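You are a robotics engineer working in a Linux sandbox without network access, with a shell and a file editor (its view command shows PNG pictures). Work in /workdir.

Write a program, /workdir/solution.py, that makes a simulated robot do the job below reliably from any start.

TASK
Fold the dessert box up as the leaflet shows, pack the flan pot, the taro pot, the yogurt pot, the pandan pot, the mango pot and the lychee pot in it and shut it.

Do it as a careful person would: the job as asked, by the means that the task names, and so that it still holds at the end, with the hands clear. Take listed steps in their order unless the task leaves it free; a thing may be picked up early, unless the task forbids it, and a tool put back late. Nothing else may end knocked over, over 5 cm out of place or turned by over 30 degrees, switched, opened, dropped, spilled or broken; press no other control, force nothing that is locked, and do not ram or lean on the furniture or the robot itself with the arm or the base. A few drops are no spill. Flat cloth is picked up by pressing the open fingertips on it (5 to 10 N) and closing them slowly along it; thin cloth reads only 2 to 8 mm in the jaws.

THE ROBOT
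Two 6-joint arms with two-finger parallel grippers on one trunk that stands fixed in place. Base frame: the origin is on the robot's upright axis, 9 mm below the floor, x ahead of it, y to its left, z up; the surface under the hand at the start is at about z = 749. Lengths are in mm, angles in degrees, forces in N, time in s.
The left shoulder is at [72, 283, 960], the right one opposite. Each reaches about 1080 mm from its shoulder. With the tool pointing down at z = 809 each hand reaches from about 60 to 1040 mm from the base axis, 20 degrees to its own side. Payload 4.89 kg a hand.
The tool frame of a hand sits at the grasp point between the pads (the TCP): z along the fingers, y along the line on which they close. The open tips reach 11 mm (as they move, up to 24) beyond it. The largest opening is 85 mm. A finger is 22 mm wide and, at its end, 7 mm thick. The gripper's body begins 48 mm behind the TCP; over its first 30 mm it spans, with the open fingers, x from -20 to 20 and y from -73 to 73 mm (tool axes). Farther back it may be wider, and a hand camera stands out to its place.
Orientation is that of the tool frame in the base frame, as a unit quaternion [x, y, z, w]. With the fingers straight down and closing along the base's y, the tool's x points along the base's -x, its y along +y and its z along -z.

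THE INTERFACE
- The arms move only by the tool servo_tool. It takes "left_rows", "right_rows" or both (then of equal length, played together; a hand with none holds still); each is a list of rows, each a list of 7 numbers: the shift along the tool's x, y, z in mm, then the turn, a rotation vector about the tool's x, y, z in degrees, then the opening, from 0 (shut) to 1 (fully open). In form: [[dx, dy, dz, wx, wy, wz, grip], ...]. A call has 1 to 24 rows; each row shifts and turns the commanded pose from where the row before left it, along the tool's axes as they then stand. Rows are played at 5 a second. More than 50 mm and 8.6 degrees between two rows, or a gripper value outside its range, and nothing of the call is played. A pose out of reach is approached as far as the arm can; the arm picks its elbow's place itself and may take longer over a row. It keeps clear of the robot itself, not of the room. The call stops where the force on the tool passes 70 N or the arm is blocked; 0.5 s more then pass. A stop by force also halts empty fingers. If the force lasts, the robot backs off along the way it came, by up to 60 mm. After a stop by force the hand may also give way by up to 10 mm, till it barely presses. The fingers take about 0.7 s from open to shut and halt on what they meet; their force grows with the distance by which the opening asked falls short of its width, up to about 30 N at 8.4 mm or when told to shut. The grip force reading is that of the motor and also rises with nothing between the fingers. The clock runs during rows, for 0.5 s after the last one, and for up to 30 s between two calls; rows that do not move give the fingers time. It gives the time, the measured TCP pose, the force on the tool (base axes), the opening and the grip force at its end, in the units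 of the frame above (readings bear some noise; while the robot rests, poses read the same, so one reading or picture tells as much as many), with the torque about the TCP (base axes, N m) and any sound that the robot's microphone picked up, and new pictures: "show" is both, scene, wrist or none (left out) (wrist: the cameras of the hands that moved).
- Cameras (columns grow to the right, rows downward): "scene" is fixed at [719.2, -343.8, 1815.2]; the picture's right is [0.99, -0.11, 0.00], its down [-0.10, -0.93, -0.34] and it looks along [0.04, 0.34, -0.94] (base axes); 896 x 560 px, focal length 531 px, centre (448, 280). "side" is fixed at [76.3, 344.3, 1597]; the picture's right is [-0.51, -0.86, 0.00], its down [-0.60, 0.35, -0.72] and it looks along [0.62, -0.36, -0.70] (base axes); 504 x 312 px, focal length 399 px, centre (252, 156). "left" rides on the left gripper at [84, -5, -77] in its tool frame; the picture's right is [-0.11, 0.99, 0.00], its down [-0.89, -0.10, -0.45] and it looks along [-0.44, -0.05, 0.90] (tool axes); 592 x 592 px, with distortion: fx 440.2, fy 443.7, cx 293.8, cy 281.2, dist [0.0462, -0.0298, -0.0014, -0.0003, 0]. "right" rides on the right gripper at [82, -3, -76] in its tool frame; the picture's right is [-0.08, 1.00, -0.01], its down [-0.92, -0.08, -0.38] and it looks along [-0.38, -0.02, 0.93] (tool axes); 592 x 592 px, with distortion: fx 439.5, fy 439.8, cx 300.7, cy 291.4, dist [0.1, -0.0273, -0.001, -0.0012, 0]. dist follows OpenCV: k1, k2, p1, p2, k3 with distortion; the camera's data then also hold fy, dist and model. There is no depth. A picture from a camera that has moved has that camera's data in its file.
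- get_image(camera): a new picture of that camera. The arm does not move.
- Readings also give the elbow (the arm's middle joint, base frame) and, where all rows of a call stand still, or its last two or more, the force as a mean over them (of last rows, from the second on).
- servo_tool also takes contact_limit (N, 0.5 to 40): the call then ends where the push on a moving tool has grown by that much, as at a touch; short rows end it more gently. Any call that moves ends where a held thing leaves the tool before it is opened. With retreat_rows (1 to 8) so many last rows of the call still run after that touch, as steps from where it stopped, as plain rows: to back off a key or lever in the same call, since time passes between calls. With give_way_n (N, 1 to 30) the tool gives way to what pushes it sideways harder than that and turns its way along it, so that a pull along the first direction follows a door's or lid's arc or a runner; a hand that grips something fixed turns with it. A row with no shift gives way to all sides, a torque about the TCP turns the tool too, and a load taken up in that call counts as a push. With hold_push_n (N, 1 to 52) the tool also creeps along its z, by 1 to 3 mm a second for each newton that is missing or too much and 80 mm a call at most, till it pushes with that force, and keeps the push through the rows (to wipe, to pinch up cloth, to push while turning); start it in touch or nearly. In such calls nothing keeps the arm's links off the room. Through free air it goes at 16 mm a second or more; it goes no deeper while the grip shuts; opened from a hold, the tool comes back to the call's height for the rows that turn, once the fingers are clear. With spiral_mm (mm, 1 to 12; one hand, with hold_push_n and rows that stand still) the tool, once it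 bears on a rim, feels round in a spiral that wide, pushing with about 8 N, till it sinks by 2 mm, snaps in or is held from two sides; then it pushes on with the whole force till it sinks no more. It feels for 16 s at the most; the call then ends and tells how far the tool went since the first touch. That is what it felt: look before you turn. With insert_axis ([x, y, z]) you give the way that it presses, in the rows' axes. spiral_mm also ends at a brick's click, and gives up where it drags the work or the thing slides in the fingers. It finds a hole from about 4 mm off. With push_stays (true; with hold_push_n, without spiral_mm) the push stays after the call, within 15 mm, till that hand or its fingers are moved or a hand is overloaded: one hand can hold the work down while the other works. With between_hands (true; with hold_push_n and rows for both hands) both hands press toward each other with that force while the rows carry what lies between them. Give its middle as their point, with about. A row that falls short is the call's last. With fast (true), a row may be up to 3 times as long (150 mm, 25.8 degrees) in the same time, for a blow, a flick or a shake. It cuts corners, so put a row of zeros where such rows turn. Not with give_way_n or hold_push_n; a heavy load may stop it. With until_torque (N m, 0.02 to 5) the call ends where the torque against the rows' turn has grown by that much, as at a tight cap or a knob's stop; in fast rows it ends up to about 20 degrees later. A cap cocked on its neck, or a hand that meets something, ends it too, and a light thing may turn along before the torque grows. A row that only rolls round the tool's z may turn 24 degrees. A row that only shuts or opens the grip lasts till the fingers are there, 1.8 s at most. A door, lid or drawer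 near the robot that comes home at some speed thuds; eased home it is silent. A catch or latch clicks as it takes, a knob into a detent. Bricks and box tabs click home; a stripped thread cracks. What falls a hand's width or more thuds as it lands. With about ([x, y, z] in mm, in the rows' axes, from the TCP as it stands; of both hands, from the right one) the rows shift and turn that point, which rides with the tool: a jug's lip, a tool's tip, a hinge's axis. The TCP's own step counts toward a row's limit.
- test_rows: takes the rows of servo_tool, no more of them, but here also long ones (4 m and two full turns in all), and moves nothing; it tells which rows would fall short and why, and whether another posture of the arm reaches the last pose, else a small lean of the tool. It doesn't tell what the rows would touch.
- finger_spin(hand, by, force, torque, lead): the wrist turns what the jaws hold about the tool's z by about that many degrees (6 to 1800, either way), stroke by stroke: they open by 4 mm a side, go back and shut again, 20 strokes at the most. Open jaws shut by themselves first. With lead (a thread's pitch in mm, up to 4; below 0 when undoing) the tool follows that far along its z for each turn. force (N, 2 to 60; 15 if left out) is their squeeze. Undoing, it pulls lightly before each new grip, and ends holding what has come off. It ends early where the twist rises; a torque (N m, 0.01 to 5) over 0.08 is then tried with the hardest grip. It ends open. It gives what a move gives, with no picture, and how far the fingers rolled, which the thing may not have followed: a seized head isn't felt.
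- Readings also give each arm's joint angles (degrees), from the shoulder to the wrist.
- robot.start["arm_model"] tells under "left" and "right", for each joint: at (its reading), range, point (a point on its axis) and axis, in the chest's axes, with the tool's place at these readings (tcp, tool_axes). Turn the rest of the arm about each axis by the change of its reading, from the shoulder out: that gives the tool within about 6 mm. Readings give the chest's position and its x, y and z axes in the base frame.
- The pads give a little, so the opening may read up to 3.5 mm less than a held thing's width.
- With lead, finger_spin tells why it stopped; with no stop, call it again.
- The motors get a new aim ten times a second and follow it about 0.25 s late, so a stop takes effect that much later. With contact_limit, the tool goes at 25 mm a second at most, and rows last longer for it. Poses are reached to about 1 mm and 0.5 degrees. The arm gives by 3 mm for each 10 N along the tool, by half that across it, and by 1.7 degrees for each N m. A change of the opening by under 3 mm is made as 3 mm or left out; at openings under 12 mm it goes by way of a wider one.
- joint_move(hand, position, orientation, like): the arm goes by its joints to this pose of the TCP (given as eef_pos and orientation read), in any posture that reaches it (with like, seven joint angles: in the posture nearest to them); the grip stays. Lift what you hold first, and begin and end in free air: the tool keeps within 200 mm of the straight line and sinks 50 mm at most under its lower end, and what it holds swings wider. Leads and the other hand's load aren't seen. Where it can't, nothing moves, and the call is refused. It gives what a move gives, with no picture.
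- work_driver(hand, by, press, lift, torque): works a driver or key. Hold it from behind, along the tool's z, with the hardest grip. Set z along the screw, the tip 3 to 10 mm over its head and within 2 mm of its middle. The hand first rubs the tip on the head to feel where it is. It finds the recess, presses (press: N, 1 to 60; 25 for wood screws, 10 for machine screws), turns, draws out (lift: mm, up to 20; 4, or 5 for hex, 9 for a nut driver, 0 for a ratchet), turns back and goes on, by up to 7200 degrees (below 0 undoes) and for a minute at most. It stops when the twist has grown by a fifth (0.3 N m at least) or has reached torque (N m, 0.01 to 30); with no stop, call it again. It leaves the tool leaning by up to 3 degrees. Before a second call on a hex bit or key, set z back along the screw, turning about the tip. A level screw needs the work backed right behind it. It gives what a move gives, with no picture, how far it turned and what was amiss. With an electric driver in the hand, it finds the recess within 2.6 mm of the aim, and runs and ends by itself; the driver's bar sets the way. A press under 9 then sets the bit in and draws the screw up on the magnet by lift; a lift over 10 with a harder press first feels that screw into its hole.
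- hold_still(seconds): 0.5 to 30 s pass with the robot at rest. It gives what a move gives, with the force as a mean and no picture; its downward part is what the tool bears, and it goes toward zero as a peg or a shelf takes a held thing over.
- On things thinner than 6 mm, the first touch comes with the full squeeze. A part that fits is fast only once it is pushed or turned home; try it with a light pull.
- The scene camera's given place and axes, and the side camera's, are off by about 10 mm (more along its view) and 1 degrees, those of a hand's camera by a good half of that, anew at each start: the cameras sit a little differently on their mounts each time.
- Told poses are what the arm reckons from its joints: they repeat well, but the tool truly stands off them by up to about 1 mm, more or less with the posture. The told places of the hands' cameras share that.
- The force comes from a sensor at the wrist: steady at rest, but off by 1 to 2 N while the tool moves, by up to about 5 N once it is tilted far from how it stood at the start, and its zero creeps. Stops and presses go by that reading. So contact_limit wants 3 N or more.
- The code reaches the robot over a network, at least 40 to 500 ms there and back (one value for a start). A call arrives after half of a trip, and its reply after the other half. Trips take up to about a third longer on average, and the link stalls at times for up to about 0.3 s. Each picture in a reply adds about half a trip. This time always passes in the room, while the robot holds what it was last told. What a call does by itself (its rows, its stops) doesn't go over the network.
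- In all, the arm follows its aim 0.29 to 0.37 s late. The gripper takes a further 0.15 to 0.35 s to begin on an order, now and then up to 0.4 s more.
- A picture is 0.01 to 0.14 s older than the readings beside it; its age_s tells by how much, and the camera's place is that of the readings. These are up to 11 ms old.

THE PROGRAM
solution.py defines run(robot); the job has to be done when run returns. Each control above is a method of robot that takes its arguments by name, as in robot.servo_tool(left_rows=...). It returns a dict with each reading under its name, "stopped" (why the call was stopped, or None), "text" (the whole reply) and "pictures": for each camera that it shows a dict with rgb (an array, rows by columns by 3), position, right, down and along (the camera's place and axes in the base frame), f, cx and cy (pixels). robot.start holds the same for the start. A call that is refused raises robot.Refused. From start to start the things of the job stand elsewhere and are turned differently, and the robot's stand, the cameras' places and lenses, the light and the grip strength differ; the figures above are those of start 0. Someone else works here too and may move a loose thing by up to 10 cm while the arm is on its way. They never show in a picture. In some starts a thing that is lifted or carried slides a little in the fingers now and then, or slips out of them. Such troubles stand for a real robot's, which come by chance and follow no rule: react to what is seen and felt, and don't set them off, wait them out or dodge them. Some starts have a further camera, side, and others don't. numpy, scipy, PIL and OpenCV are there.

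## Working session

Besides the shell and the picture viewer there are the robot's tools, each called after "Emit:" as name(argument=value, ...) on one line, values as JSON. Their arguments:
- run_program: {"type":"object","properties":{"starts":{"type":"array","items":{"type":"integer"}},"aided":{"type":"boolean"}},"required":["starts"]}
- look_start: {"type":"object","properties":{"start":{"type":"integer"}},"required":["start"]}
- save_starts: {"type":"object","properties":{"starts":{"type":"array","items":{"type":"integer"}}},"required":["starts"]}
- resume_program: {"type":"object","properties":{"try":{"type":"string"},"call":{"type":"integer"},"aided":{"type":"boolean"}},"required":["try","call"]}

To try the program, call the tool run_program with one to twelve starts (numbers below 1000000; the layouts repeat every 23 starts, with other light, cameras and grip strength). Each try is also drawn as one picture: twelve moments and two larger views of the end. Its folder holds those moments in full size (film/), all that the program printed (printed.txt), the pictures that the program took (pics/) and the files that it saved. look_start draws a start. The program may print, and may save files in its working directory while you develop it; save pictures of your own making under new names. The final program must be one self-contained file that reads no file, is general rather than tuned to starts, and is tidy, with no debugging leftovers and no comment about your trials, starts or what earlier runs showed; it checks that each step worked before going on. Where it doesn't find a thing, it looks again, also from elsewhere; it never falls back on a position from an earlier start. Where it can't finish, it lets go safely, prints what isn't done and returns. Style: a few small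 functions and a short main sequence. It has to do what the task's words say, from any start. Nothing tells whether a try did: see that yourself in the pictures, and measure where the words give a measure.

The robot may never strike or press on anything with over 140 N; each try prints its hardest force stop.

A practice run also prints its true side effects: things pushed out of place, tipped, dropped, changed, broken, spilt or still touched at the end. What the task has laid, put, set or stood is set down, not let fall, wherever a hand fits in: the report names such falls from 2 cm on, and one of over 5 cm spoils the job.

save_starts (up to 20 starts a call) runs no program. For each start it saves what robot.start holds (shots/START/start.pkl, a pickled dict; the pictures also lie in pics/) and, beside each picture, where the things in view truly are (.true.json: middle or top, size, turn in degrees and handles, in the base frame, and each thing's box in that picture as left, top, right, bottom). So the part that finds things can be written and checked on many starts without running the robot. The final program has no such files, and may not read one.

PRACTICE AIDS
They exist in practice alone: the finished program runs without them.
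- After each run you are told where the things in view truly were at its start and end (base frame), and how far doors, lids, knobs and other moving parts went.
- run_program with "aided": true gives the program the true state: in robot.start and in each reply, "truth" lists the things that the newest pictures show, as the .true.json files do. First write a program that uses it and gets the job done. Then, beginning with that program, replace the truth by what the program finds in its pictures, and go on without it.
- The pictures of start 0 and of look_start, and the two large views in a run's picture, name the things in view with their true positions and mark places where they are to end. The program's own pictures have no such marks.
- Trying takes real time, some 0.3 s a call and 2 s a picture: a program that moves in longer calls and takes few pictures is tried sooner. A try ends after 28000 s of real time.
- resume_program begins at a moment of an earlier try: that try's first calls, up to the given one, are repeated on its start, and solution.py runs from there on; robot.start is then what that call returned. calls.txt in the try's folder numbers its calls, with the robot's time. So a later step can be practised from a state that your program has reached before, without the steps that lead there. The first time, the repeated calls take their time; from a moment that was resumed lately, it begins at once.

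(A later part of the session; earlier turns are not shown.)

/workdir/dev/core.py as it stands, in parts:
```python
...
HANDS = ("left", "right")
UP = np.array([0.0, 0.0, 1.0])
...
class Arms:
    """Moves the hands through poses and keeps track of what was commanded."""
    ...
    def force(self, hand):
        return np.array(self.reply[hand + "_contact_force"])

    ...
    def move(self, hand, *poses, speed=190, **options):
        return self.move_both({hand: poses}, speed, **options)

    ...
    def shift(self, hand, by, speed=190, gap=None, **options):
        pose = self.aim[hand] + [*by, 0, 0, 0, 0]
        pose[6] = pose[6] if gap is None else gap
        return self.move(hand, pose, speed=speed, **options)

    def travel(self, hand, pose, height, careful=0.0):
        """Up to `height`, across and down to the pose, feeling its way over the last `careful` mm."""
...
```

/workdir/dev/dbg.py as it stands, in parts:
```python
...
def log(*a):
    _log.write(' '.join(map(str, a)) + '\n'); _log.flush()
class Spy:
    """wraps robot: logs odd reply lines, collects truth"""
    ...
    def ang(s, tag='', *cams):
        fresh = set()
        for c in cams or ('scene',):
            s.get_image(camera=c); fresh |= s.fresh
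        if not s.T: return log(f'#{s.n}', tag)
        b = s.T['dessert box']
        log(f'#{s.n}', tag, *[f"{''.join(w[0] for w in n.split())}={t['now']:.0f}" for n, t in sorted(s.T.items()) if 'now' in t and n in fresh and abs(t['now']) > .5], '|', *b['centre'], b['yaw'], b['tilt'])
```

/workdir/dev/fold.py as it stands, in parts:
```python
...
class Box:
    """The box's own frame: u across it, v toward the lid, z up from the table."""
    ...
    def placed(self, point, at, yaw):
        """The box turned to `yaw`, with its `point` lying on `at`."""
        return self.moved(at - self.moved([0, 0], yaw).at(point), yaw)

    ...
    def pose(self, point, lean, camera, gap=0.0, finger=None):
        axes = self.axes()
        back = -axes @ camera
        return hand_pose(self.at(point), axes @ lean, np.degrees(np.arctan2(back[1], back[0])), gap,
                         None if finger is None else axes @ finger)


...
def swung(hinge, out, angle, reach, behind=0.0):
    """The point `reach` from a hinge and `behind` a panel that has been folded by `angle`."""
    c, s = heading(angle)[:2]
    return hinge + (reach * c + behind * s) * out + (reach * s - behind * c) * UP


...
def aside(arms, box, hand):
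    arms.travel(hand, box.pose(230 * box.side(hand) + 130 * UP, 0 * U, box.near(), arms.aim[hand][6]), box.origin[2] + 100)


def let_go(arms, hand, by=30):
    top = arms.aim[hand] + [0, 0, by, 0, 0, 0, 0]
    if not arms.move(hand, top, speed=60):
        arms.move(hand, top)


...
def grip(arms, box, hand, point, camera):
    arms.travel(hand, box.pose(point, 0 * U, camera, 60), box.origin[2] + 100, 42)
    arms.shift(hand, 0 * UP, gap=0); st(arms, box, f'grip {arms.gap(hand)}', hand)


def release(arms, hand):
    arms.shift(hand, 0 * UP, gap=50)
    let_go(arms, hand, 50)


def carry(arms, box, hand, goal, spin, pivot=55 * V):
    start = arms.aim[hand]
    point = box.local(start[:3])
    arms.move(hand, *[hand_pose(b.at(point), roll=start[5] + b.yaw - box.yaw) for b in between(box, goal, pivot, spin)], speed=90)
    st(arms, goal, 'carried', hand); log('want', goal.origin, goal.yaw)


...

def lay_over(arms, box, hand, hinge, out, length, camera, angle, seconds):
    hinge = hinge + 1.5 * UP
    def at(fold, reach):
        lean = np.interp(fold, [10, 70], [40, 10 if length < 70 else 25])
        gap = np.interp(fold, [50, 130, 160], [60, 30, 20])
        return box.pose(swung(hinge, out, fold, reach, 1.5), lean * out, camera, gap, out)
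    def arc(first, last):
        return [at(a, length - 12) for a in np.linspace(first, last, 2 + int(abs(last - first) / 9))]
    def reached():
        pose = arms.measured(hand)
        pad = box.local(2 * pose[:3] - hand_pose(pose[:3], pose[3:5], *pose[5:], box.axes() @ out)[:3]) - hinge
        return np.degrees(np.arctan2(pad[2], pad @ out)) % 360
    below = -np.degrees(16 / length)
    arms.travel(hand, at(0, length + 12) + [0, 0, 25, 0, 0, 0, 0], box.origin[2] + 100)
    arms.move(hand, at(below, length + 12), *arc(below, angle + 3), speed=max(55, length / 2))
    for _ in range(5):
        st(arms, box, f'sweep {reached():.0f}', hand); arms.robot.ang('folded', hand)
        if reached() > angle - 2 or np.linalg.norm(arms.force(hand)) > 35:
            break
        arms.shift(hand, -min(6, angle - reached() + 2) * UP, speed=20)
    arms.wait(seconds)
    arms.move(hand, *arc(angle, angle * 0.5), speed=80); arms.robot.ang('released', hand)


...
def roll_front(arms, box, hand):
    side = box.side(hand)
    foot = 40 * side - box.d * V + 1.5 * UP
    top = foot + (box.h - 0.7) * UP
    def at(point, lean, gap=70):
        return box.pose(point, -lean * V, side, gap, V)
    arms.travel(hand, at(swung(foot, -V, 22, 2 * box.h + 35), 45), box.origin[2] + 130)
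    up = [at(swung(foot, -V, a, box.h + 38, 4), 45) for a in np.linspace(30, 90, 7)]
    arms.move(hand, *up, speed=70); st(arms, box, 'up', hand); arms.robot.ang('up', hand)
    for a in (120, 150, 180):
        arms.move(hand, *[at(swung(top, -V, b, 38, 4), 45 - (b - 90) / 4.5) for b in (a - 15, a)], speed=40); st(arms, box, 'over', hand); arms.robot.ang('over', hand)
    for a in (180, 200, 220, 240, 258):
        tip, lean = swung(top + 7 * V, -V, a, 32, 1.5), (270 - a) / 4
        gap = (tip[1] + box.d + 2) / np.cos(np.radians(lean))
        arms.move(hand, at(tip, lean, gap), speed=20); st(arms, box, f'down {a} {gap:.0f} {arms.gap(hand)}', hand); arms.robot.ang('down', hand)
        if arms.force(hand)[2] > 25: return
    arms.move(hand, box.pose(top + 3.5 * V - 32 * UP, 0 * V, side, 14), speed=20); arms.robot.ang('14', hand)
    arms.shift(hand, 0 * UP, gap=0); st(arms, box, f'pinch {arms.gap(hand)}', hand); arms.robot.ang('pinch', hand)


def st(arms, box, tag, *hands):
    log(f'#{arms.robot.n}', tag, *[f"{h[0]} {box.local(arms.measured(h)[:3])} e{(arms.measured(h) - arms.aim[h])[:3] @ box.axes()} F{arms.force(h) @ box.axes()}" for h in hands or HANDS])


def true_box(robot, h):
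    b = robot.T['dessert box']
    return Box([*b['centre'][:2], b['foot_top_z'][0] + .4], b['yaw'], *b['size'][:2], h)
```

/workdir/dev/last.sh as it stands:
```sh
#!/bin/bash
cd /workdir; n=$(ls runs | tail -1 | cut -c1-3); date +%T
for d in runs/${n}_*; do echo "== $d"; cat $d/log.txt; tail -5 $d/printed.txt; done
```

```bash
cd /workdir && dev/last.sh
```

```text
04:46:24
== runs/023_start5
#2 start fw=89 iw=36 lbe=85 lfe=91 ls=89 rbe=85 wt=90 | 662.0 34.0 749.0 -81.0 0
dessert box: {'name': 'dessert box', 'centre': [662.0, 34.0, 749.0], 'size': [197.0, 146.0, 3.0], 'yaw': -81.0, 'tilt': 0, 'foot_top_z': [747.0, 750.0]}
 wall top: {'name': 'dessert box wall top', 'centre': [592.0, 22.0, 806.0], 'moves': 'turns', 'axis': [-0.16, 0.99, 0.0], 'pivot': [589.0, 22.0, 806.0], 'now': 89.9, 'shut_open': [90.0, 0.0]}
 inner wall: {'name': 'dessert box inner wall', 'centre': [619.0, 27.0, 790.0], 'handles': [[635.0, 29.0, 779.0]], 'moves': 'turns', 'axis': [-0.16, 0.99, 0.0], 'pivot': [596.0, 23.0, 806.0], 'now': 35.5, 'shut_open': [90.0, 0.0]}
 front wall: {'name': 'dessert box front wall', 'centre': [589.0, 22.0, 778.0], 'moves': 'turns', 'axis': [-0.16, 0.99, 0.0], 'pivot': [590.0, 22.0, 749.0], 'now': 88.9, 'shut_open': [90.0, 0.0]}

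#3 down 230 36 35.7 l [-39.5 -57.   28.3] e[0.5 0.1 2.3] F[1.1 1.2 4.4]
#4 down fw=88 iw=39 lbe=85 lfe=90 ls=90 rbe=85 wt=97 | 662.0 34.0 749.0 -81.0 0
#5 down 240 34 33.1 l [-39.7 -57.9  19.7] e[0.3 0.4 2.2] F[-1.  2.  4.]
#6 down fw=89 iw=49 lbe=85 lfe=90 ls=90 rbe=85 wt=97 | 662.0 34.0 749.0 -81.0 0
#7 down 250 27 24.3 l [-39.7 -62.   15.9] e[ 0.3 -0.4  2.9] F[ 0.2 -2.   6.4]
#8 down fw=89 iw=63 lbe=85 lfe=90 ls=90 rbe=85 wt=97 | 662.0 34.0 749.0 -81.0 0
#9 down 260 19 23.6 l [-39.6 -62.4  15.4] e[0.4 3.2 4. ] F[-1.2  6.4  5.6]
#10 down fw=89 iw=65 lbe=85 lfe=90 ls=90 rbe=85 wt=96 | 662.0 33.0 749.0 -81.0 0
#11 down 270 11 21.7 l [-39.5 -63.8  15.8] e[0.5 5.9 5. ] F[-0.6 12.7  5.9]
#12 down fw=89 iw=78 lbe=85 lfe=90 ls=90 rbe=85 wt=87 | 662.0 33.0 749.0 -81.0 0
#13 pinch 19.8 l [-39.5 -64.8  16.5] e[0.5 4.9 5.7] F[-0.9 10.3  8.7]
#14 pinch fw=89 iw=84 lbe=85 lfe=90 ls=90 rbe=85 wt=83 | 662.0 33.0 749.0 -81.0 0
#15 lift 9.1 l [-39.2 -69.7  17.2] e[0.8 0.  2.4] F[-0.8 -0.4  4.5]
#16 lift fw=90 iw=109 lbe=85 lfe=90 ls=90 rbe=85 wt=71 | 662.0 33.0 749.0 -81.0 0
#20 end fw=90 iw=100 lbe=85 lfe=90 ls=90 rbe=85 wt=80 | 662.0 33.0 749.0 -81.0 0
dessert box: {'name': 'dessert box', 'centre': [662.0, 33.0, 749.0], 'size': [197.0, 146.0, 3.0], 'yaw': -81.0, 'tilt': 0, 'foot_top_z': [747.0, 750.0]}
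 wall top: {'name': 'dessert box wall top', 'centre': [593.0, 22.0, 807.0], 'moves': 'turns', 'axis': [-0.16, 0.99, 0.0], 'pivot': [590.0, 22.0, 806.0], 'now': 79.6, 'shut_open': [90.0, 0.0]}
 inner wall: {'name': 'dessert box inner wall', 'centre': [597.0, 23.0, 779.0], 'handles': [[597.0, 23.0, 759.0]], 'moves': 'turns', 'axis': [-0.16, 0.99, 0.0], 'pivot': [596.0, 23.0, 807.0], 'now': 99.6, 'shut_open': [90.0, 0.0]}
 front wall: {'name': 'dessert box front wall', 'centre': [590.0, 22.0, 778.0], 'moves': 'turns', 'axis': [-0.16, 0.99, 0.0], 'pivot': [590.0, 22.0, 749.0], 'now': 89.6, 'shut_open': [90.0, 0.0]}
```

```bash
cd /workdir && cat > dev/e9.py <<'EOF'


def run(robot):
    robot = Spy(robot); arms = Arms(robot)
    H = 58
    robot.ang('start', 'scene', 'left'); box = true_box(robot, H); F, L = HANDS
    arms.aim[L][2] -= 16.; arms.aim[F][2] -= 1.9
    hand = F
    side = box.side(hand)
    foot = 40 * side - box.d * V + 1.5 * UP
    top = foot + (box.h - 0.7) * UP
    def at(point, lean, gap=70):
        return box.pose(point, -lean * V, side, gap, V)
    for a, r in ((230, 40), (240, 46), (250, 48)):
        tip, lean = swung(top + 7 * V, -V, a, r, 1.5), (270 - a) / 4
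        gap = (tip[1] + box.d + 2) / np.cos(np.radians(lean))
        arms.move(hand, at(tip, lean, gap), speed=20); st(arms, box, f'down {a} {gap:.0f} {arms.gap(hand)}', hand); arms.robot.ang('down', hand)
    arms.move(hand, box.pose(top + 3.5 * V - 40 * UP, 0 * V, side, 8), speed=15); st(arms, box, f'pinch {arms.gap(hand)}', hand); log(arms.reply['text']); arms.robot.ang('pinch', hand)
    arms.shift(hand, 0 * UP, gap=0); st(arms, box, f'pinch {arms.gap(hand)}', hand); arms.robot.ang('pinch', hand)
    for k in range(3):
        arms.shift(hand, -3 * UP, speed=20); st(arms, box, f'sink {arms.gap(hand)}', hand); arms.robot.ang('sink', hand)
    release(arms, F); arms.robot.ang('released', hand)
    arms.move(hand, box.pose(top + 3.5 * V + 10 * UP, 0 * V, side, 0))
    for k in range(4):
        arms.shift(hand, -5 * UP, speed=20); st(arms, box, f'press', hand); arms.robot.ang('press', hand)
    log(arms.reply['text']); log(arms.reply.keys())
    let_go(arms, F, 40)
    robot.ang('end', 'scene', 'left')
EOF
cat dev/core.py dev/dbg.py dev/fold.py dev/e9.py > solution.py
```

```text
(no output)
```

Emit:
resume_program(try="022_start5", call=108, aided=true)

```text
start 5: the program ran to its end; ended at 248 s after 33 calls; force stops 0; side effects: flan box is still touched; flan box back is still touched; picture: runs/024_start5/film.png
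truly, at the start (base frame, mm): dessert box middle [745.0, 86.0, 749.0], turned -179.0 degrees; flan pot middle [864.0, 311.0, 759.0], turned 110.0 degrees; dessert box inside top [745.0, 84.0, 750.0], turned -179.0 degrees; taro pot middle [1004.0, -367.0, 759.0], turned 124.0 degrees; yogurt pot middle [767.0, 504.0, 759.0], turned -109.0 degrees; pandan pot middle [782.0, -376.0, 759.0], turned 27.0 degrees; mango pot middle [740.0, -295.0, 759.0], turned -49.0 degrees; lychee pot middle [705.0, 376.0, 759.0], turned 24.0 degrees; dessert box right lid wing middle [631.0, -118.0, 749.0], turned to 0.0 degrees (shut 90.0, open 0.0); dessert box right back ear middle [619.0, -15.0, 749.0], turned to 0.0 degrees (shut 90.0, open 0.0); dessert box right front ear middle [616.0, 184.0, 749.0], turned to -0.0 degrees (shut 90.0, open 0.0); dessert box lid middle [747.0, -113.0, 749.0], turned to -0.0 degrees (shut 90.0, open 0.0); dessert box lid flap middle [748.0, -205.0, 749.0], turned to 0.0 degrees (shut 90.0, open 0.0); dessert box right side middle [617.0, 85.0, 749.0], turned to -0.0 degrees (shut 90.0, open 0.0); dessert box back wall middle [746.0, -16.0, 749.0], turned to -0.0 degrees (shut 90.0, open 0.0); dessert box inner wall middle [743.0, 252.0, 749.0], turned to -0.0 degrees (shut 90.0, open 0.0)
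truly, at the end (base frame, mm): dessert box middle [663.0, 33.0, 749.0], turned -81.0 degrees; flan pot middle [864.0, 311.0, 759.0], turned 110.0 degrees; dessert box inside top [664.0, 34.0, 750.0], turned -81.0 degrees; taro pot middle [1004.0, -367.0, 759.0], turned 124.0 degrees; yogurt pot middle [767.0, 504.0, 759.0], turned -109.0 degrees; pandan pot middle [782.0, -376.0, 759.0], turned 27.0 degrees; mango pot middle [740.0, -295.0, 759.0], turned -49.0 degrees; lychee pot middle [705.0, 376.0, 759.0], turned 24.0 degrees; dessert box back wall middle [763.0, 50.0, 749.0], turned to 0.0 degrees (shut 90.0, open 0.0); dessert box left back ear middle [723.0, 113.0, 777.0], turned to 85.3 degrees (shut 90.0, open 0.0); dessert box wall top middle [594.0, 22.0, 806.0], turned to 87.5 degrees (shut 90.0, open 0.0); dessert box right back ear middle [745.0, -23.0, 777.0], turned to 84.6 degrees (shut 90.0, open 0.0); dessert box left front ear middle [583.0, 90.0, 777.0], turned to 89.6 degrees (shut 90.0, open 0.0); dessert box inner wall middle [597.0, 23.0, 778.0], turned to 91.8 degrees (shut 90.0, open 0.0); dessert box front wall middle [590.0, 22.0, 778.0], turned to 89.5 degrees (shut 90.0, open 0.0); dessert box left side middle [647.0, 131.0, 778.0], turned to 90.1 degrees (shut 90.0, open 0.0)
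truly, parts that move: dessert box right lid wing turns from 90 (shut) to 0 (open) degrees: 0 at the start, 0 to 0 on the way, 0 at the end; dessert box right back ear turns from 90 (shut) to 0 (open) degrees: 0 at the start, 0 to 84.6 on the way, 84.6 at the end; dessert box right front ear turns from 90 (shut) to 0 (open) degrees: -0 at the start, -0 to -0 on the way, -0 at the end; dessert box lid turns from 90 (shut) to 0 (open) degrees: -0 at the start, -0 to -0 on the way, -0 at the end; dessert box lid flap turns from 90 (shut) to 0 (open) degrees: 0 at the start, 0 to 0 on the way, 0 at the end; dessert box right side turns from 90 (shut) to 0 (open) degrees: -0 at the start, -0 to -0 on the way, -0 at the end; dessert box back wall turns from 90 (shut) to 0 (open) degrees: -0 at the start, -0 to 0.1 on the way, 0 at the end; dessert box inner wall turns from 90 (shut) to 0 (open) degrees: -0 at the start, -0 to 109.5 on the way, 91.8 at the end
```

```bash
cd /workdir && dev/last.sh
```

```text
04:48:05
== runs/024_start5
#2 start fw=89 iw=36 lbe=85 lfe=91 ls=89 rbe=85 wt=90 | 662.0 34.0 749.0 -81.0 0
#3 down 230 36 35.7 l [-39.7 -56.8  28. ] e[0.3 0.3 2. ] F[-0.5  0.8  4.8]
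#4 down fw=89 iw=39 lbe=85 lfe=90 ls=90 rbe=85 wt=97 | 662.0 34.0 749.0 -81.0 0
#5 down 240 34 33.8 l [-39.7 -57.5  17.6] e[0.3 0.8 0.1] F[0.9 2.6 0.7]
#6 down fw=89 iw=50 lbe=85 lfe=90 ls=90 rbe=85 wt=97 | 662.0 34.0 749.0 -81.0 0
#7 down 250 27 25.8 l [-39.9 -61.3  14.9] e[0.1 0.3 1.9] F[0.2 1.5 4.5]
#8 down fw=89 iw=61 lbe=85 lfe=90 ls=90 rbe=85 wt=97 | 662.0 34.0 749.0 -81.0 0
#9 pinch 9.1 l [-39.9 -69.3  16.9] e[ 0.1  0.2 -1.9] F[ 0.1  2.8 -1.2]
t: 225.9
left_eef_pos: [587.3, 62.6, 788.9]
left_orientation: [0.648, 0.761, -0.001, 0.0]
left_contact_force: [2.8, 0.3, -1.2]
left_torque: [-0.06, -0.08, -0.03]
left_finger_gap: 9.1
left_finger_force: 17.6
left_joint angles: [21.9, 35.3, 0.0, 99.6, 134.8, 89.8, -58.9]
left_elbow: [284.9, 322.0, 1307.1]
right_eef_pos: [720.8, 50.9, 774.1]
right_orientation: [0.751, -0.643, -0.113, -0.098]
right_contact_force: [-3.3, -1.2, 30.7]
right_torque: [-0.15, 0.39, 0.03]
right_finger_gap: 40.7
right_finger_force: 6.2
right_joint angles: [20.9, 53.6, 0.0, 69.4, 126.8, 73.2, -77.4]
right_elbow: [377.1, -291.1, 1211.9]
left joints allow a turn about the tool's z of: [110.0, -230.0]
chest position: [-0.5, 0.1, 960.1]
chest axes: [[1.0, 0.0, 0.0006], [0.0, 1.0, 0.0001], [-0.0006, -0.0001, 1.0]]
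#10 pinch fw=90 iw=110 lbe=85 lfe=90 ls=90 rbe=85 wt=71 | 662.0 33.0 749.0 -81.0 0
#11 pinch 9.1 l [-39.9 -69.3  17.2] e[ 0.1  0.2 -1.6] F[ 0.1  2.9 -1.4]
#12 pinch fw=90 iw=109 lbe=85 lfe=90 ls=90 rbe=85 wt=71 | 662.0 33.0 749.0 -81.0 0
#13 sink 9.1 l [-39.9 -69.3  17.1] e[0.1 0.2 1.3] F[-1.   1.6  2.4]
#14 sink fw=90 iw=109 lbe=85 lfe=90 ls=90 rbe=85 wt=71 | 662.0 33.0 749.0 -81.0 0
#15 sink 9.1 l [-39.8 -69.4  17.1] e[0.2 0.1 4.3] F[-2.2 -0.2  9.3]
#16 sink fw=90 iw=109 lbe=85 lfe=90 ls=90 rbe=85 wt=71 | 662.0 33.0 749.0 -81.0 0
#17 sink 9.1 l [-39.8 -69.4  17. ] e[0.2 0.1 7.2] F[-3.4 -1.3 15.9]
#18 sink fw=90 iw=108 lbe=85 lfe=90 ls=90 rbe=85 wt=72 | 662.0 33.0 749.0 -81.0 0
#21 released fw=90 iw=103 lbe=85 lfe=90 ls=90 rbe=85 wt=76 | 663.0 33.0 749.0 -81.0 0
#23 press l [-40.  -69.3  63.6] e[-0.   0.2 -0.2] F[0.  0.  0.2]
#24 press fw=90 iw=103 lbe=85 lfe=90 ls=90 rbe=85 wt=76 | 663.0 33.0 749.0 -81.0 0
   >>#25 heard: click, click
#25 press l [-40.3 -69.7  60.8] e[-0.3 -0.2  2. ] F[-2.3 -0.7  5.2]
#26 press fw=90 iw=98 lbe=85 lfe=90 ls=90 rbe=85 wt=81 | 663.0 33.0 749.0 -81.0 0
#27 press l [-40.1 -68.8  60.2] e[-0.1  0.7  6.4] F[-2.5 -1.  16. ]
#28 press fw=90 iw=98 lbe=85 lfe=90 ls=90 rbe=85 wt=81 | 663.0 33.0 749.0 -81.0 0
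#29 press l [-40.3 -68.2  59.8] e[-0.3  1.3 11. ] F[-3.6 -3.1 24.4]
#30 press fw=90 iw=92 lbe=85 lfe=90 ls=90 rbe=85 wt=87 | 663.0 33.0 749.0 -81.0 0
t: 245.8
left_eef_pos: [588.3, 63.2, 831.5]
left_orientation: [0.648, 0.761, -0.001, 0.001]
left_contact_force: [-3.6, 3.1, 24.4]
left_torque: [0.12, 0.06, 0.02]
left_finger_gap: 0.0
left_finger_force: 31.0
left_joint angles: [21.8, 31.4, 0.0, 98.2, 129.6, 89.8, -58.9]
left_elbow: [263.0, 330.9, 1323.0]
right_eef_pos: [720.7, 50.8, 774.0]
right_orientation: [0.751, -0.643, -0.112, -0.1]
right_contact_force: [-1.9, -1.2, 29.6]
right_torque: [-0.14, 0.26, 0.01]
right_finger_gap: 40.7
right_finger_force: 6.0
right_joint angles: [20.9, 53.6, 0.0, 69.6, 127.2, 73.2, -77.4]
right_elbow: [377.1, -291.1, 1211.9]
left joints allow a turn about the tool's z of: [110.0, -230.0]
chest position: [-1.0, 0.1, 960.1]
chest axes: [[1.0, 0.0, 0.0013], [0.0, 1.0, 0.0], [-0.0013, 0.0, 1.0]]
dict_keys(['stopped', 'text', 't', 'left_eef_pos', 'left_orientation', 'left_contact_force', 'left_torque', 'left_finger_gap', 'left_finger_force', 'left_joint angles', 'left_elbow', 'right_eef_pos', 'right_orientation', 'right_contact_force', 'right_torque', 'right_finger_gap', 'right_finger_force', 'right_joint angles', 'right_elbow', "left joints allow a turn about the tool's z of", 'chest position', 'chest axes', 'truth', 'pictures'])
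#33 end fw=90 iw=92 lbe=85 lfe=90 ls=90 rbe=85 wt=88 | 663.0 33.0 749.0 -81.0 0
```

```bash
cd /workdir
python3 - <<'EOF'
import re
s=open('dev/fold.py').read()
a=s.index("    for a in (180, 200, 220, 240, 258):"); b=s.index("def st(arms")
s=s[:a]+'''    for a, reach in ((180, 32), (200, 32), (220, 33), (230, 40), (240, box.h - 12), (250, box.h - 10)):
        tip, lean = swung(top + 7 * V, -V, a, reach, 1.5), (270 - a) / 4
        gap = (tip[1] + box.d + 2) / np.cos(np.radians(lean))
        arms.move(hand, at(tip, lean, gap), speed=20); st(arms, box, f'down {a} {gap:.0f} {arms.gap(hand)}', hand)
        if arms.force(hand)[2] > 25: return
    arms.move(hand, box.pose(foot + 3.5 * V + 17 * UP, 0 * V, side, 6), speed=15); st(arms, box, f'pinch {arms.gap(hand)}', hand)
    release(arms, hand)
    arms.move(hand, box.pose(top + 3.5 * V + 10 * UP, 0 * V, side, 0))
    arms.shift(hand, -21 * UP, speed=25); st(arms, box, 'press', hand)
    let_go(arms, hand)


'''+s[b:]
s=s.replace('''def lay_over(arms, box, hand, hinge, out, length, camera, angle, seconds):''','''def lay_over(arms, box, hand, hinge, out, length, camera, angle, seconds, away=0 * U):''')
s=s.replace("lean * out, camera, gap, out)","lean * out + away * np.interp(fold, [20, 90], [0, 1]), camera, gap, out)")
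s=s.replace("def st(arms",'''def rock(arms, box, hand, hinge, out, reach, lean, camera):
    arc = [box.pose(swung(hinge, out, a, reach, -4), lean, camera) for a in np.linspace(66, 0, 12)]
    arms.travel(hand, arc[0], box.origin[2] + 240)
    arms.move(hand, *arc, speed=60)
    arms.shift(hand, -14 * UP, speed=35); st(arms, box, 'rocked', hand)


def st(arms''')
open('dev/fold.py','w').write(s)
EOF
cat > dev/e10.py <<'EOF'


def run(robot):
    robot = Spy(robot); arms = Arms(robot)
    H = 58
    robot.ang('start', 'scene', 'left'); box = true_box(robot, H); F, L = HANDS
    let_go(arms, L); aside(arms, box, L); arms.shift(L, -100 * V + 60 * UP)
    grip(arms, box, F, box.w * box.side(L) + (box.h - 32) * UP, -V)
    lid = (box.d + box.h) * V
    goal = box.placed(lid + 78 * V, np.array([632.5, 30, 0]), box.yaw - 180)
    carry(arms, box, F, goal, -180)
    robot.ang('carried'); box = goal
    lay_over(arms, box, L, 50 * box.side(L) + box.d * V, V, 2 * box.h + 2 * box.d - 19, box.side(L), 88, 2)
    robot.ang('back', 'scene')
    arms.shift(L, 50 * UP - 30 * U)
    release(arms, F); aside(arms, box, F); robot.ang('free', 'scene')
    rock(arms, box, L, box.d * V + 25 * box.side(L), V, box.h + 50, 12 * box.side(L), box.side(L))
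    robot.ang('rocked', 'scene')
    lay_over(arms, box, F, lid + 100 * V + (box.w - 3.5) * box.side(F), box.side(F), box.h - 8, V, 162, 4)
    robot.ang('wing', 'scene')
EOF
cat dev/core.py dev/dbg.py dev/fold.py dev/e10.py > solution.py
```

```text
(no output)
```

Emit:
resume_program(try="024_start5", call=141, aided=true)

```text
start 5: the program ran to its end; ended at 331 s after 37 calls; force stops 0; side effects: flan box lid is still touched; picture: runs/025_start5/film.png
truly, at the start (base frame, mm): dessert box middle [745.0, 86.0, 749.0], turned -179.0 degrees; flan pot middle [864.0, 311.0, 759.0], turned 110.0 degrees; dessert box inside top [745.0, 84.0, 750.0], turned -179.0 degrees; taro pot middle [1004.0, -367.0, 759.0], turned 124.0 degrees; yogurt pot middle [767.0, 504.0, 759.0], turned -109.0 degrees; pandan pot middle [782.0, -376.0, 759.0], turned 27.0 degrees; mango pot middle [740.0, -295.0, 759.0], turned -49.0 degrees; lychee pot middle [705.0, 376.0, 759.0], turned 24.0 degrees; dessert box right lid wing middle [631.0, -118.0, 749.0], turned to 0.0 degrees (shut 90.0, open 0.0); dessert box right back ear middle [619.0, -15.0, 749.0], turned to 0.0 degrees (shut 90.0, open 0.0); dessert box right front ear middle [616.0, 184.0, 749.0], turned to -0.0 degrees (shut 90.0, open 0.0); dessert box lid middle [747.0, -113.0, 749.0], turned to -0.0 degrees (shut 90.0, open 0.0); dessert box lid flap middle [748.0, -205.0, 749.0], turned to 0.0 degrees (shut 90.0, open 0.0); dessert box right side middle [617.0, 85.0, 749.0], turned to -0.0 degrees (shut 90.0, open 0.0); dessert box back wall middle [746.0, -16.0, 749.0], turned to -0.0 degrees (shut 90.0, open 0.0); dessert box inner wall middle [743.0, 252.0, 749.0], turned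 to -0.0 degrees (shut 90.0, open 0.0)
truly, at the end (base frame, mm): dessert box middle [828.0, 60.0, 786.0], turned 99.0 degrees; flan pot middle [864.0, 311.0, 759.0], turned 110.0 degrees; dessert box inside top [826.0, 59.0, 787.0], turned 99.0 degrees; taro pot middle [1004.0, -367.0, 759.0], turned 124.0 degrees; yogurt pot middle [767.0, 504.0, 759.0], turned -109.0 degrees; pandan pot middle [782.0, -376.0, 759.0], turned 27.0 degrees; mango pot middle [740.0, -295.0, 759.0], turned -49.0 degrees; lychee pot middle [705.0, 376.0, 759.0], turned 24.0 degrees; dessert box lid middle [642.0, 30.0, 749.0], turned to 0.0 degrees (shut 90.0, open 0.0); dessert box right lid wing middle [625.0, 121.0, 770.0], turned to 93.8 degrees (shut 90.0, open 0.0); dessert box back wall middle [738.0, 45.0, 749.0], turned to 31.1 degrees (shut 90.0, open 0.0); dessert box left lid wing middle [657.0, -85.0, 749.0], turned to 0.3 degrees (shut 90.0, open 0.0); dessert box left back ear middle [763.0, -21.0, 774.0], turned to 85.2 degrees (shut 90.0, open 0.0); dessert box lid flap middle [551.0, 16.0, 749.0], turned to 1.3 degrees (shut 90.0, open 0.0); dessert box right back ear middle [742.0, 116.0, 774.0], turned to 85.4 degrees (shut 90.0, open 0.0); dessert box left side middle [829.0, -40.0, 811.0], turned to 89.9 degrees (shut 90.0, open 0.0)
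truly, parts that move: dessert box right lid wing turns from 90 (shut) to 0 (open) degrees: 0 at the start, 0 to 161.3 on the way, 93.8 at the end; dessert box right back ear turns from 90 (shut) to 0 (open) degrees: 0 at the start, 0 to 89.2 on the way, 85.4 at the end; dessert box right front ear turns from 90 (shut) to 0 (open) degrees: -0 at the start, -0 to -0 on the way, -0 at the end; dessert box lid turns from 90 (shut) to 0 (open) degrees: -0 at the start, -0 to 11.4 on the way, 0 at the end; dessert box lid flap turns from 90 (shut) to 0 (open) degrees: 0 at the start, 0 to 3.1 on the way, 1.3 at the end; dessert box right side turns from 90 (shut) to 0 (open) degrees: -0 at the start, -0 to 90.5 on the way, 90 at the end; dessert box back wall turns from 90 (shut) to 0 (open) degrees: -0 at the start, -0.6 to 82.5 on the way, 31.1 at the end; dessert box inner wall turns from 90 (shut) to 0 (open) degrees: -0 at the start, -0 to 109.5 on the way, 91.8 at the end
```

```bash
cd /workdir && dev/last.sh
```

```text
04:52:55
== runs/025_start5
#2 start fw=90 iw=92 lbe=85 lfe=90 ls=90 rbe=85 wt=88 | 663.0 33.0 749.0 -81.0 0
#8 grip 2.7 l [98.4  0.3 25.4] e[-0.1  0.3 -0.6] F[-0.2  0.2  0. ]
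#10 carried l [97.3 -0.3 25.4] e[-1.2 -0.3 -0.6] F[-0.1 -0.1  0. ]
want [838.9  62.7 747.4] -261.0
#11 carried fw=90 iw=92 lbe=85 lfe=90 ls=90 rbe=84 rs=90 wt=88 | 839.0 62.0 749.0 99.0 0
#14 sweep 91 r [-49.4  50.8 226.2] e[  0.6   0.5 -15.7] F[-0.6 -0.5  0.9]
#15 folded bw=82 fw=90 iw=92 l=11 lf=3 rbe=89 rs=90 wt=88 | 840.0 62.0 749.0 99.0 0
#18 released bw=42 fw=90 iw=92 l=1 lf=2 rbe=87 rs=90 wt=88 | 839.0 62.0 749.0 99.0 0
#19 back bw=42 fw=90 iw=92 l=1 lf=2 rbe=87 rs=90 wt=88 | 839.0 62.0 749.0 99.0 0
#25 free bw=34 lf=1 rbe=86 rs=90 wt=88 | 839.0 61.0 749.0 99.0 0
#28 rocked r [-24.8 181.4   3.5] e[ 0.2  0.4 13.5] F[-3.6 13.3 60.1]
#29 rocked bw=31 lbe=85 lf=1 rbe=85 rs=90 | 828.0 60.0 786.0 99.0 31
#32 sweep 161 l [ 47.6 230.5  16.2] e[-1.3 -0.5  1.6] F[-0.1 -1.   2.9]
#33 folded bw=31 lbe=85 ls=90 lf=1 rbe=85 rlw=161 | 828.0 60.0 786.0 99.0 31
#36 released bw=31 lbe=85 ls=90 lf=1 rbe=85 rlw=94 | 828.0 60.0 786.0 99.0 31
#37 wing bw=31 lbe=85 ls=90 lf=1 rbe=85 rlw=94 | 828.0 60.0 786.0 99.0 31
```

View /workdir/runs/025_start5/film.png

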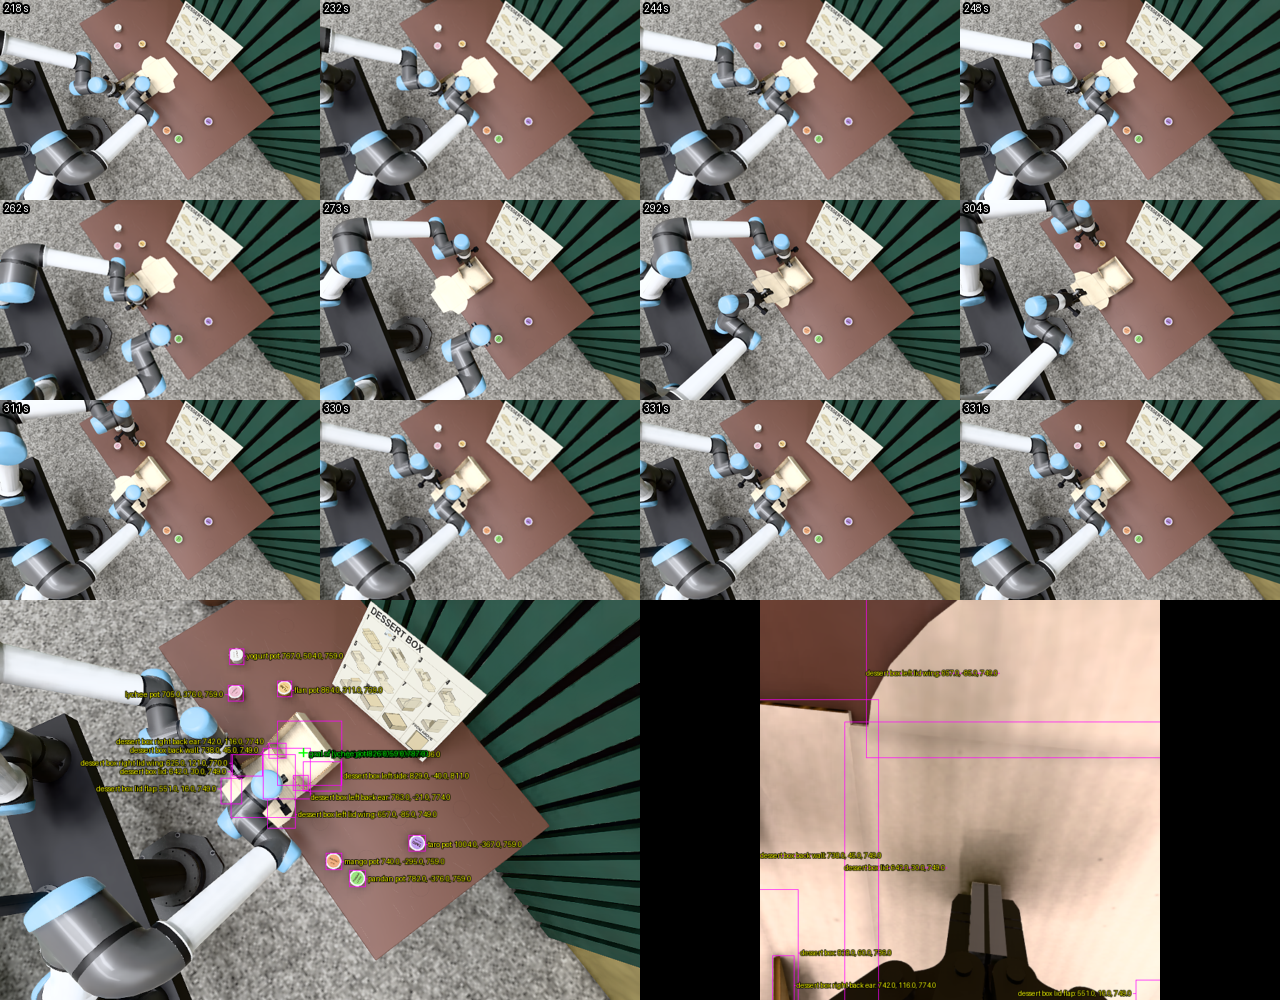

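```bash
cd /workdir && cat > dev/e11.py <<'EOF'


def run(robot):
    robot = Spy(robot); arms = Arms(robot)
    H = 58
    robot.ang('start', 'scene'); box = Box([839, 61.5, 747.4], 99, 197, 146, H); F, L = HANDS
    arms.aim[L][2] -= 29.2
    lid = (box.d + box.h) * V
    aside(arms, box, F)
    arms.move(L, *[box.pose(swung(box.d * V + 25 * box.side(L), V, a, box.h + 50, -4), 12 * box.side(L), box.side(L)) for a in np.linspace(0, 50, 8)], speed=60)
    robot.ang('let go', 'scene')
    aside(arms, box, L)
    rock(arms, box, F, box.d * V + 25 * box.side(F), V, box.h + 50, 12 * box.side(F), box.side(F))
    robot.ang('rocked', 'scene')
    lay_over(arms, box, L, lid + 100 * V + (box.w - 3.5) * box.side(L), box.side(L), box.h - 8, V, 162, 4)
    robot.ang('wing', 'scene')
    lay_over(arms, box, L, lid + (2 * box.d - 10) * V + 40 * box.side(L), V, box.h - 9, box.side(L), 168, 4, 12 * box.side(L))
    robot.ang('flap', 'scene')
    log(*[f"{n}: {t}\n" for n, t in robot.T.items() if 'lid' in n or n == 'back wall'])
    aside(arms, box, L)
    arms.move(F, *[box.pose(swung(box.d * V + 25 * box.side(F), V, a, box.h + 50, -4), 12 * box.side(F), box.side(F)) for a in np.linspace(0, 50, 8)], speed=60)
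    robot.ang('let go', 'scene')
EOF
cat dev/core.py dev/dbg.py dev/fold.py dev/e11.py > solution.py
```

```text
(no output)
```

Emit:
resume_program(try="025_start5", call=178, aided=true)

```text
start 5: the program ran to its end; ended at 404 s after 32 calls; force stops 0; side effects: none; picture: runs/026_start5/film.png
truly, at the start (base frame, mm): dessert box middle [745.0, 86.0, 749.0], turned -179.0 degrees; flan pot middle [864.0, 311.0, 759.0], turned 110.0 degrees; dessert box inside top [745.0, 84.0, 750.0], turned -179.0 degrees; taro pot middle [1004.0, -367.0, 759.0], turned 124.0 degrees; yogurt pot middle [767.0, 504.0, 759.0], turned -109.0 degrees; pandan pot middle [782.0, -376.0, 759.0], turned 27.0 degrees; mango pot middle [740.0, -295.0, 759.0], turned -49.0 degrees; lychee pot middle [705.0, 376.0, 759.0], turned 24.0 degrees; dessert box right lid wing middle [631.0, -118.0, 749.0], turned to 0.0 degrees (shut 90.0, open 0.0); dessert box right back ear middle [619.0, -15.0, 749.0], turned to 0.0 degrees (shut 90.0, open 0.0); dessert box right front ear middle [616.0, 184.0, 749.0], turned to -0.0 degrees (shut 90.0, open 0.0); dessert box lid middle [747.0, -113.0, 749.0], turned to -0.0 degrees (shut 90.0, open 0.0); dessert box lid flap middle [748.0, -205.0, 749.0], turned to 0.0 degrees (shut 90.0, open 0.0); dessert box right side middle [617.0, 85.0, 749.0], turned to -0.0 degrees (shut 90.0, open 0.0); dessert box back wall middle [746.0, -16.0, 749.0], turned to -0.0 degrees (shut 90.0, open 0.0); dessert box inner wall middle [743.0, 252.0, 749.0], turned to -0.0 degrees (shut 90.0, open 0.0)
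truly, at the end (base frame, mm): dessert box middle [829.0, 60.0, 786.0], turned 99.0 degrees; flan pot middle [864.0, 311.0, 759.0], turned 110.0 degrees; dessert box inside top [827.0, 59.0, 787.0], turned 99.0 degrees; taro pot middle [1004.0, -367.0, 759.0], turned 124.0 degrees; yogurt pot middle [767.0, 504.0, 759.0], turned -109.0 degrees; pandan pot middle [782.0, -376.0, 759.0], turned 27.0 degrees; mango pot middle [740.0, -295.0, 759.0], turned -49.0 degrees; lychee pot middle [705.0, 376.0, 759.0], turned 24.0 degrees; dessert box right back ear middle [742.0, 116.0, 774.0], turned to 85.4 degrees (shut 90.0, open 0.0); dessert box back wall middle [738.0, 45.0, 749.0], turned to 31.0 degrees (shut 90.0, open 0.0); dessert box right lid wing middle [625.0, 121.0, 771.0], turned to 93.8 degrees (shut 90.0, open 0.0); dessert box lid middle [643.0, 30.0, 749.0], turned to -0.0 degrees (shut 90.0, open 0.0); dessert box left back ear middle [764.0, -21.0, 774.0], turned to 85.2 degrees (shut 90.0, open 0.0); dessert box right side middle [799.0, 155.0, 811.0], turned to 90.0 degrees (shut 90.0, open 0.0); dessert box lid flap middle [581.0, 20.0, 772.0], turned to 101.8 degrees (shut 90.0, open 0.0); dessert box left lid wing middle [654.0, -60.0, 770.0], turned to 98.3 degrees (shut 90.0, open 0.0)
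truly, parts that move: dessert box right lid wing turns from 90 (shut) to 0 (open) degrees: 0 at the start, 0 to 161.3 on the way, 93.8 at the end; dessert box right back ear turns from 90 (shut) to 0 (open) degrees: 0 at the start, 0 to 89.2 on the way, 85.4 at the end; dessert box right front ear turns from 90 (shut) to 0 (open) degrees: -0 at the start, -0 to -0 on the way, -0 at the end; dessert box lid turns from 90 (shut) to 0 (open) degrees: -0 at the start, -0 to 1.3 on the way, -0 at the end; dessert box lid flap turns from 90 (shut) to 0 (open) degrees: 0 at the start, 0 to 172 on the way, 101.8 at the end; dessert box right side turns from 90 (shut) to 0 (open) degrees: -0 at the start, -0 to 90.5 on the way, 90 at the end; dessert box back wall turns from 90 (shut) to 0 (open) degrees: -0 at the start, -0.6 to 82.5 on the way, 31 at the end; dessert box inner wall turns from 90 (shut) to 0 (open) degrees: -0 at the start, -0 to 91.8 on the way, 91.8 at the end
```

```bash
cd /workdir && dev/last.sh
```

```text
05:00:08
== runs/026_start5
#1 start bw=31 lbe=85 ls=90 lf=1 rbe=85 rlw=94 | 828.0 60.0 786.0 99.0 31
#4 let go bw=31 lbe=85 ls=90 rbe=85 rs=90 wt=88 | 828.0 60.0 786.0 99.0 31
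#8 rocked l [ 24.9 181.2   4.2] e[-0.1  0.2 14.2] F[ 4.1  8.6 32. ]
#9 rocked bw=31 lbe=85 ls=90 lf=1 rbe=85 rlw=94 | 828.0 60.0 786.0 99.0 31
#12 sweep 158 r [-48.4 232.5  18. ] e[0.4 1.5 3.5] F[-0.3 -0.2  3.5]
#13 folded bw=31 lbe=85 llw=157 lf=1 rbe=85 rlw=94 rs=90 | 828.0 60.0 786.0 99.0 31
#14 sweep 166 r [-48.8 232.8  12.1] e[0.  1.8 3.6] F[-0.3 -0.8  3.8]
#15 folded bw=31 lbe=85 llw=168 lf=1 rbe=85 rlw=94 rs=90 | 829.0 60.0 786.0 99.0 31
#18 released bw=31 lbe=85 llw=98 lf=1 rbe=85 rlw=94 rs=90 | 829.0 60.0 786.0 99.0 31
#19 wing bw=31 lbe=85 llw=98 lf=1 rbe=85 rlw=94 rs=90 | 829.0 60.0 786.0 99.0 31
#22 sweep 163 r [-41.  222.3  13.7] e[-0.8  1.5  3.2] F[-0.5 -0.7  3.2]
#23 folded bw=31 lbe=85 llw=98 lf=168 rbe=85 rlw=94 rs=90 | 829.0 60.0 786.0 99.0 31
#24 sweep 167 r [-40.9 222.1  11. ] e[-0.7  1.3  6.5] F[-0.5  0.8  9.1]
#25 folded bw=31 lbe=85 llw=98 lf=172 rbe=85 rlw=94 rs=90 | 829.0 60.0 786.0 99.0 31
#28 released bw=31 lbe=85 llw=98 lf=102 rbe=85 rlw=94 rs=90 | 829.0 60.0 786.0 99.0 31
#29 flap bw=31 lbe=85 llw=98 lf=102 rbe=85 rlw=94 rs=90 | 829.0 60.0 786.0 99.0 31
lid: {'name': 'dessert box lid', 'centre': [643.0, 30.0, 749.0], 'moves': 'turns', 'axis': [-0.16, 0.99, 0.0], 'pivot': [710.0, 41.0, 749.0], 'now': 0.0, 'shut_open': [90.0, 0.0]}
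 right lid wing: {'name': 'dessert box right lid wing', 'centre': [625.0, 121.0, 770.0], 'handles': [[612.0, 118.0, 790.0]], 'moves': 'turns', 'axis': [0.99, 0.16, 0.0], 'pivot': [628.0, 123.0, 749.0], 'now': 93.8, 'shut_open': [90.0, 0.0]}
 back wall: {'name': 'dessert box back wall', 'centre': [738.0, 45.0, 749.0], 'moves': 'turns', 'axis': [-0.16, 0.99, 0.0], 'pivot': [767.0, 50.0, 749.0], 'now': 31.0, 'shut_open': [90.0, 0.0]}
 left lid wing: {'name': 'dessert box left lid wing', 'centre': [654.0, -60.0, 770.0], 'handles': [[640.0, -59.0, 789.0]], 'moves': 'turns', 'axis': [-0.99, -0.16, 0.0], 'pivot': [657.0, -63.0, 749.0], 'now': 98.3, 'shut_open': [90.0, 0.0]}
 lid flap: {'name': 'dessert box lid flap', 'centre': [581.0, 20.0, 772.0], 'handles': [[584.0, 21.0, 789.0]], 'moves': 'turns', 'axis': [-0.16, 0.99, 0.0], 'pivot': [576.0, 20.0, 749.0], 'now': 101.8, 'shut_open': [90.0, 0.0]}

#32 let go bw=31 lbe=85 llw=98 lf=102 rbe=85 rlw=94 rs=90 | 829.0 60.0 786.0 99.0 31
```

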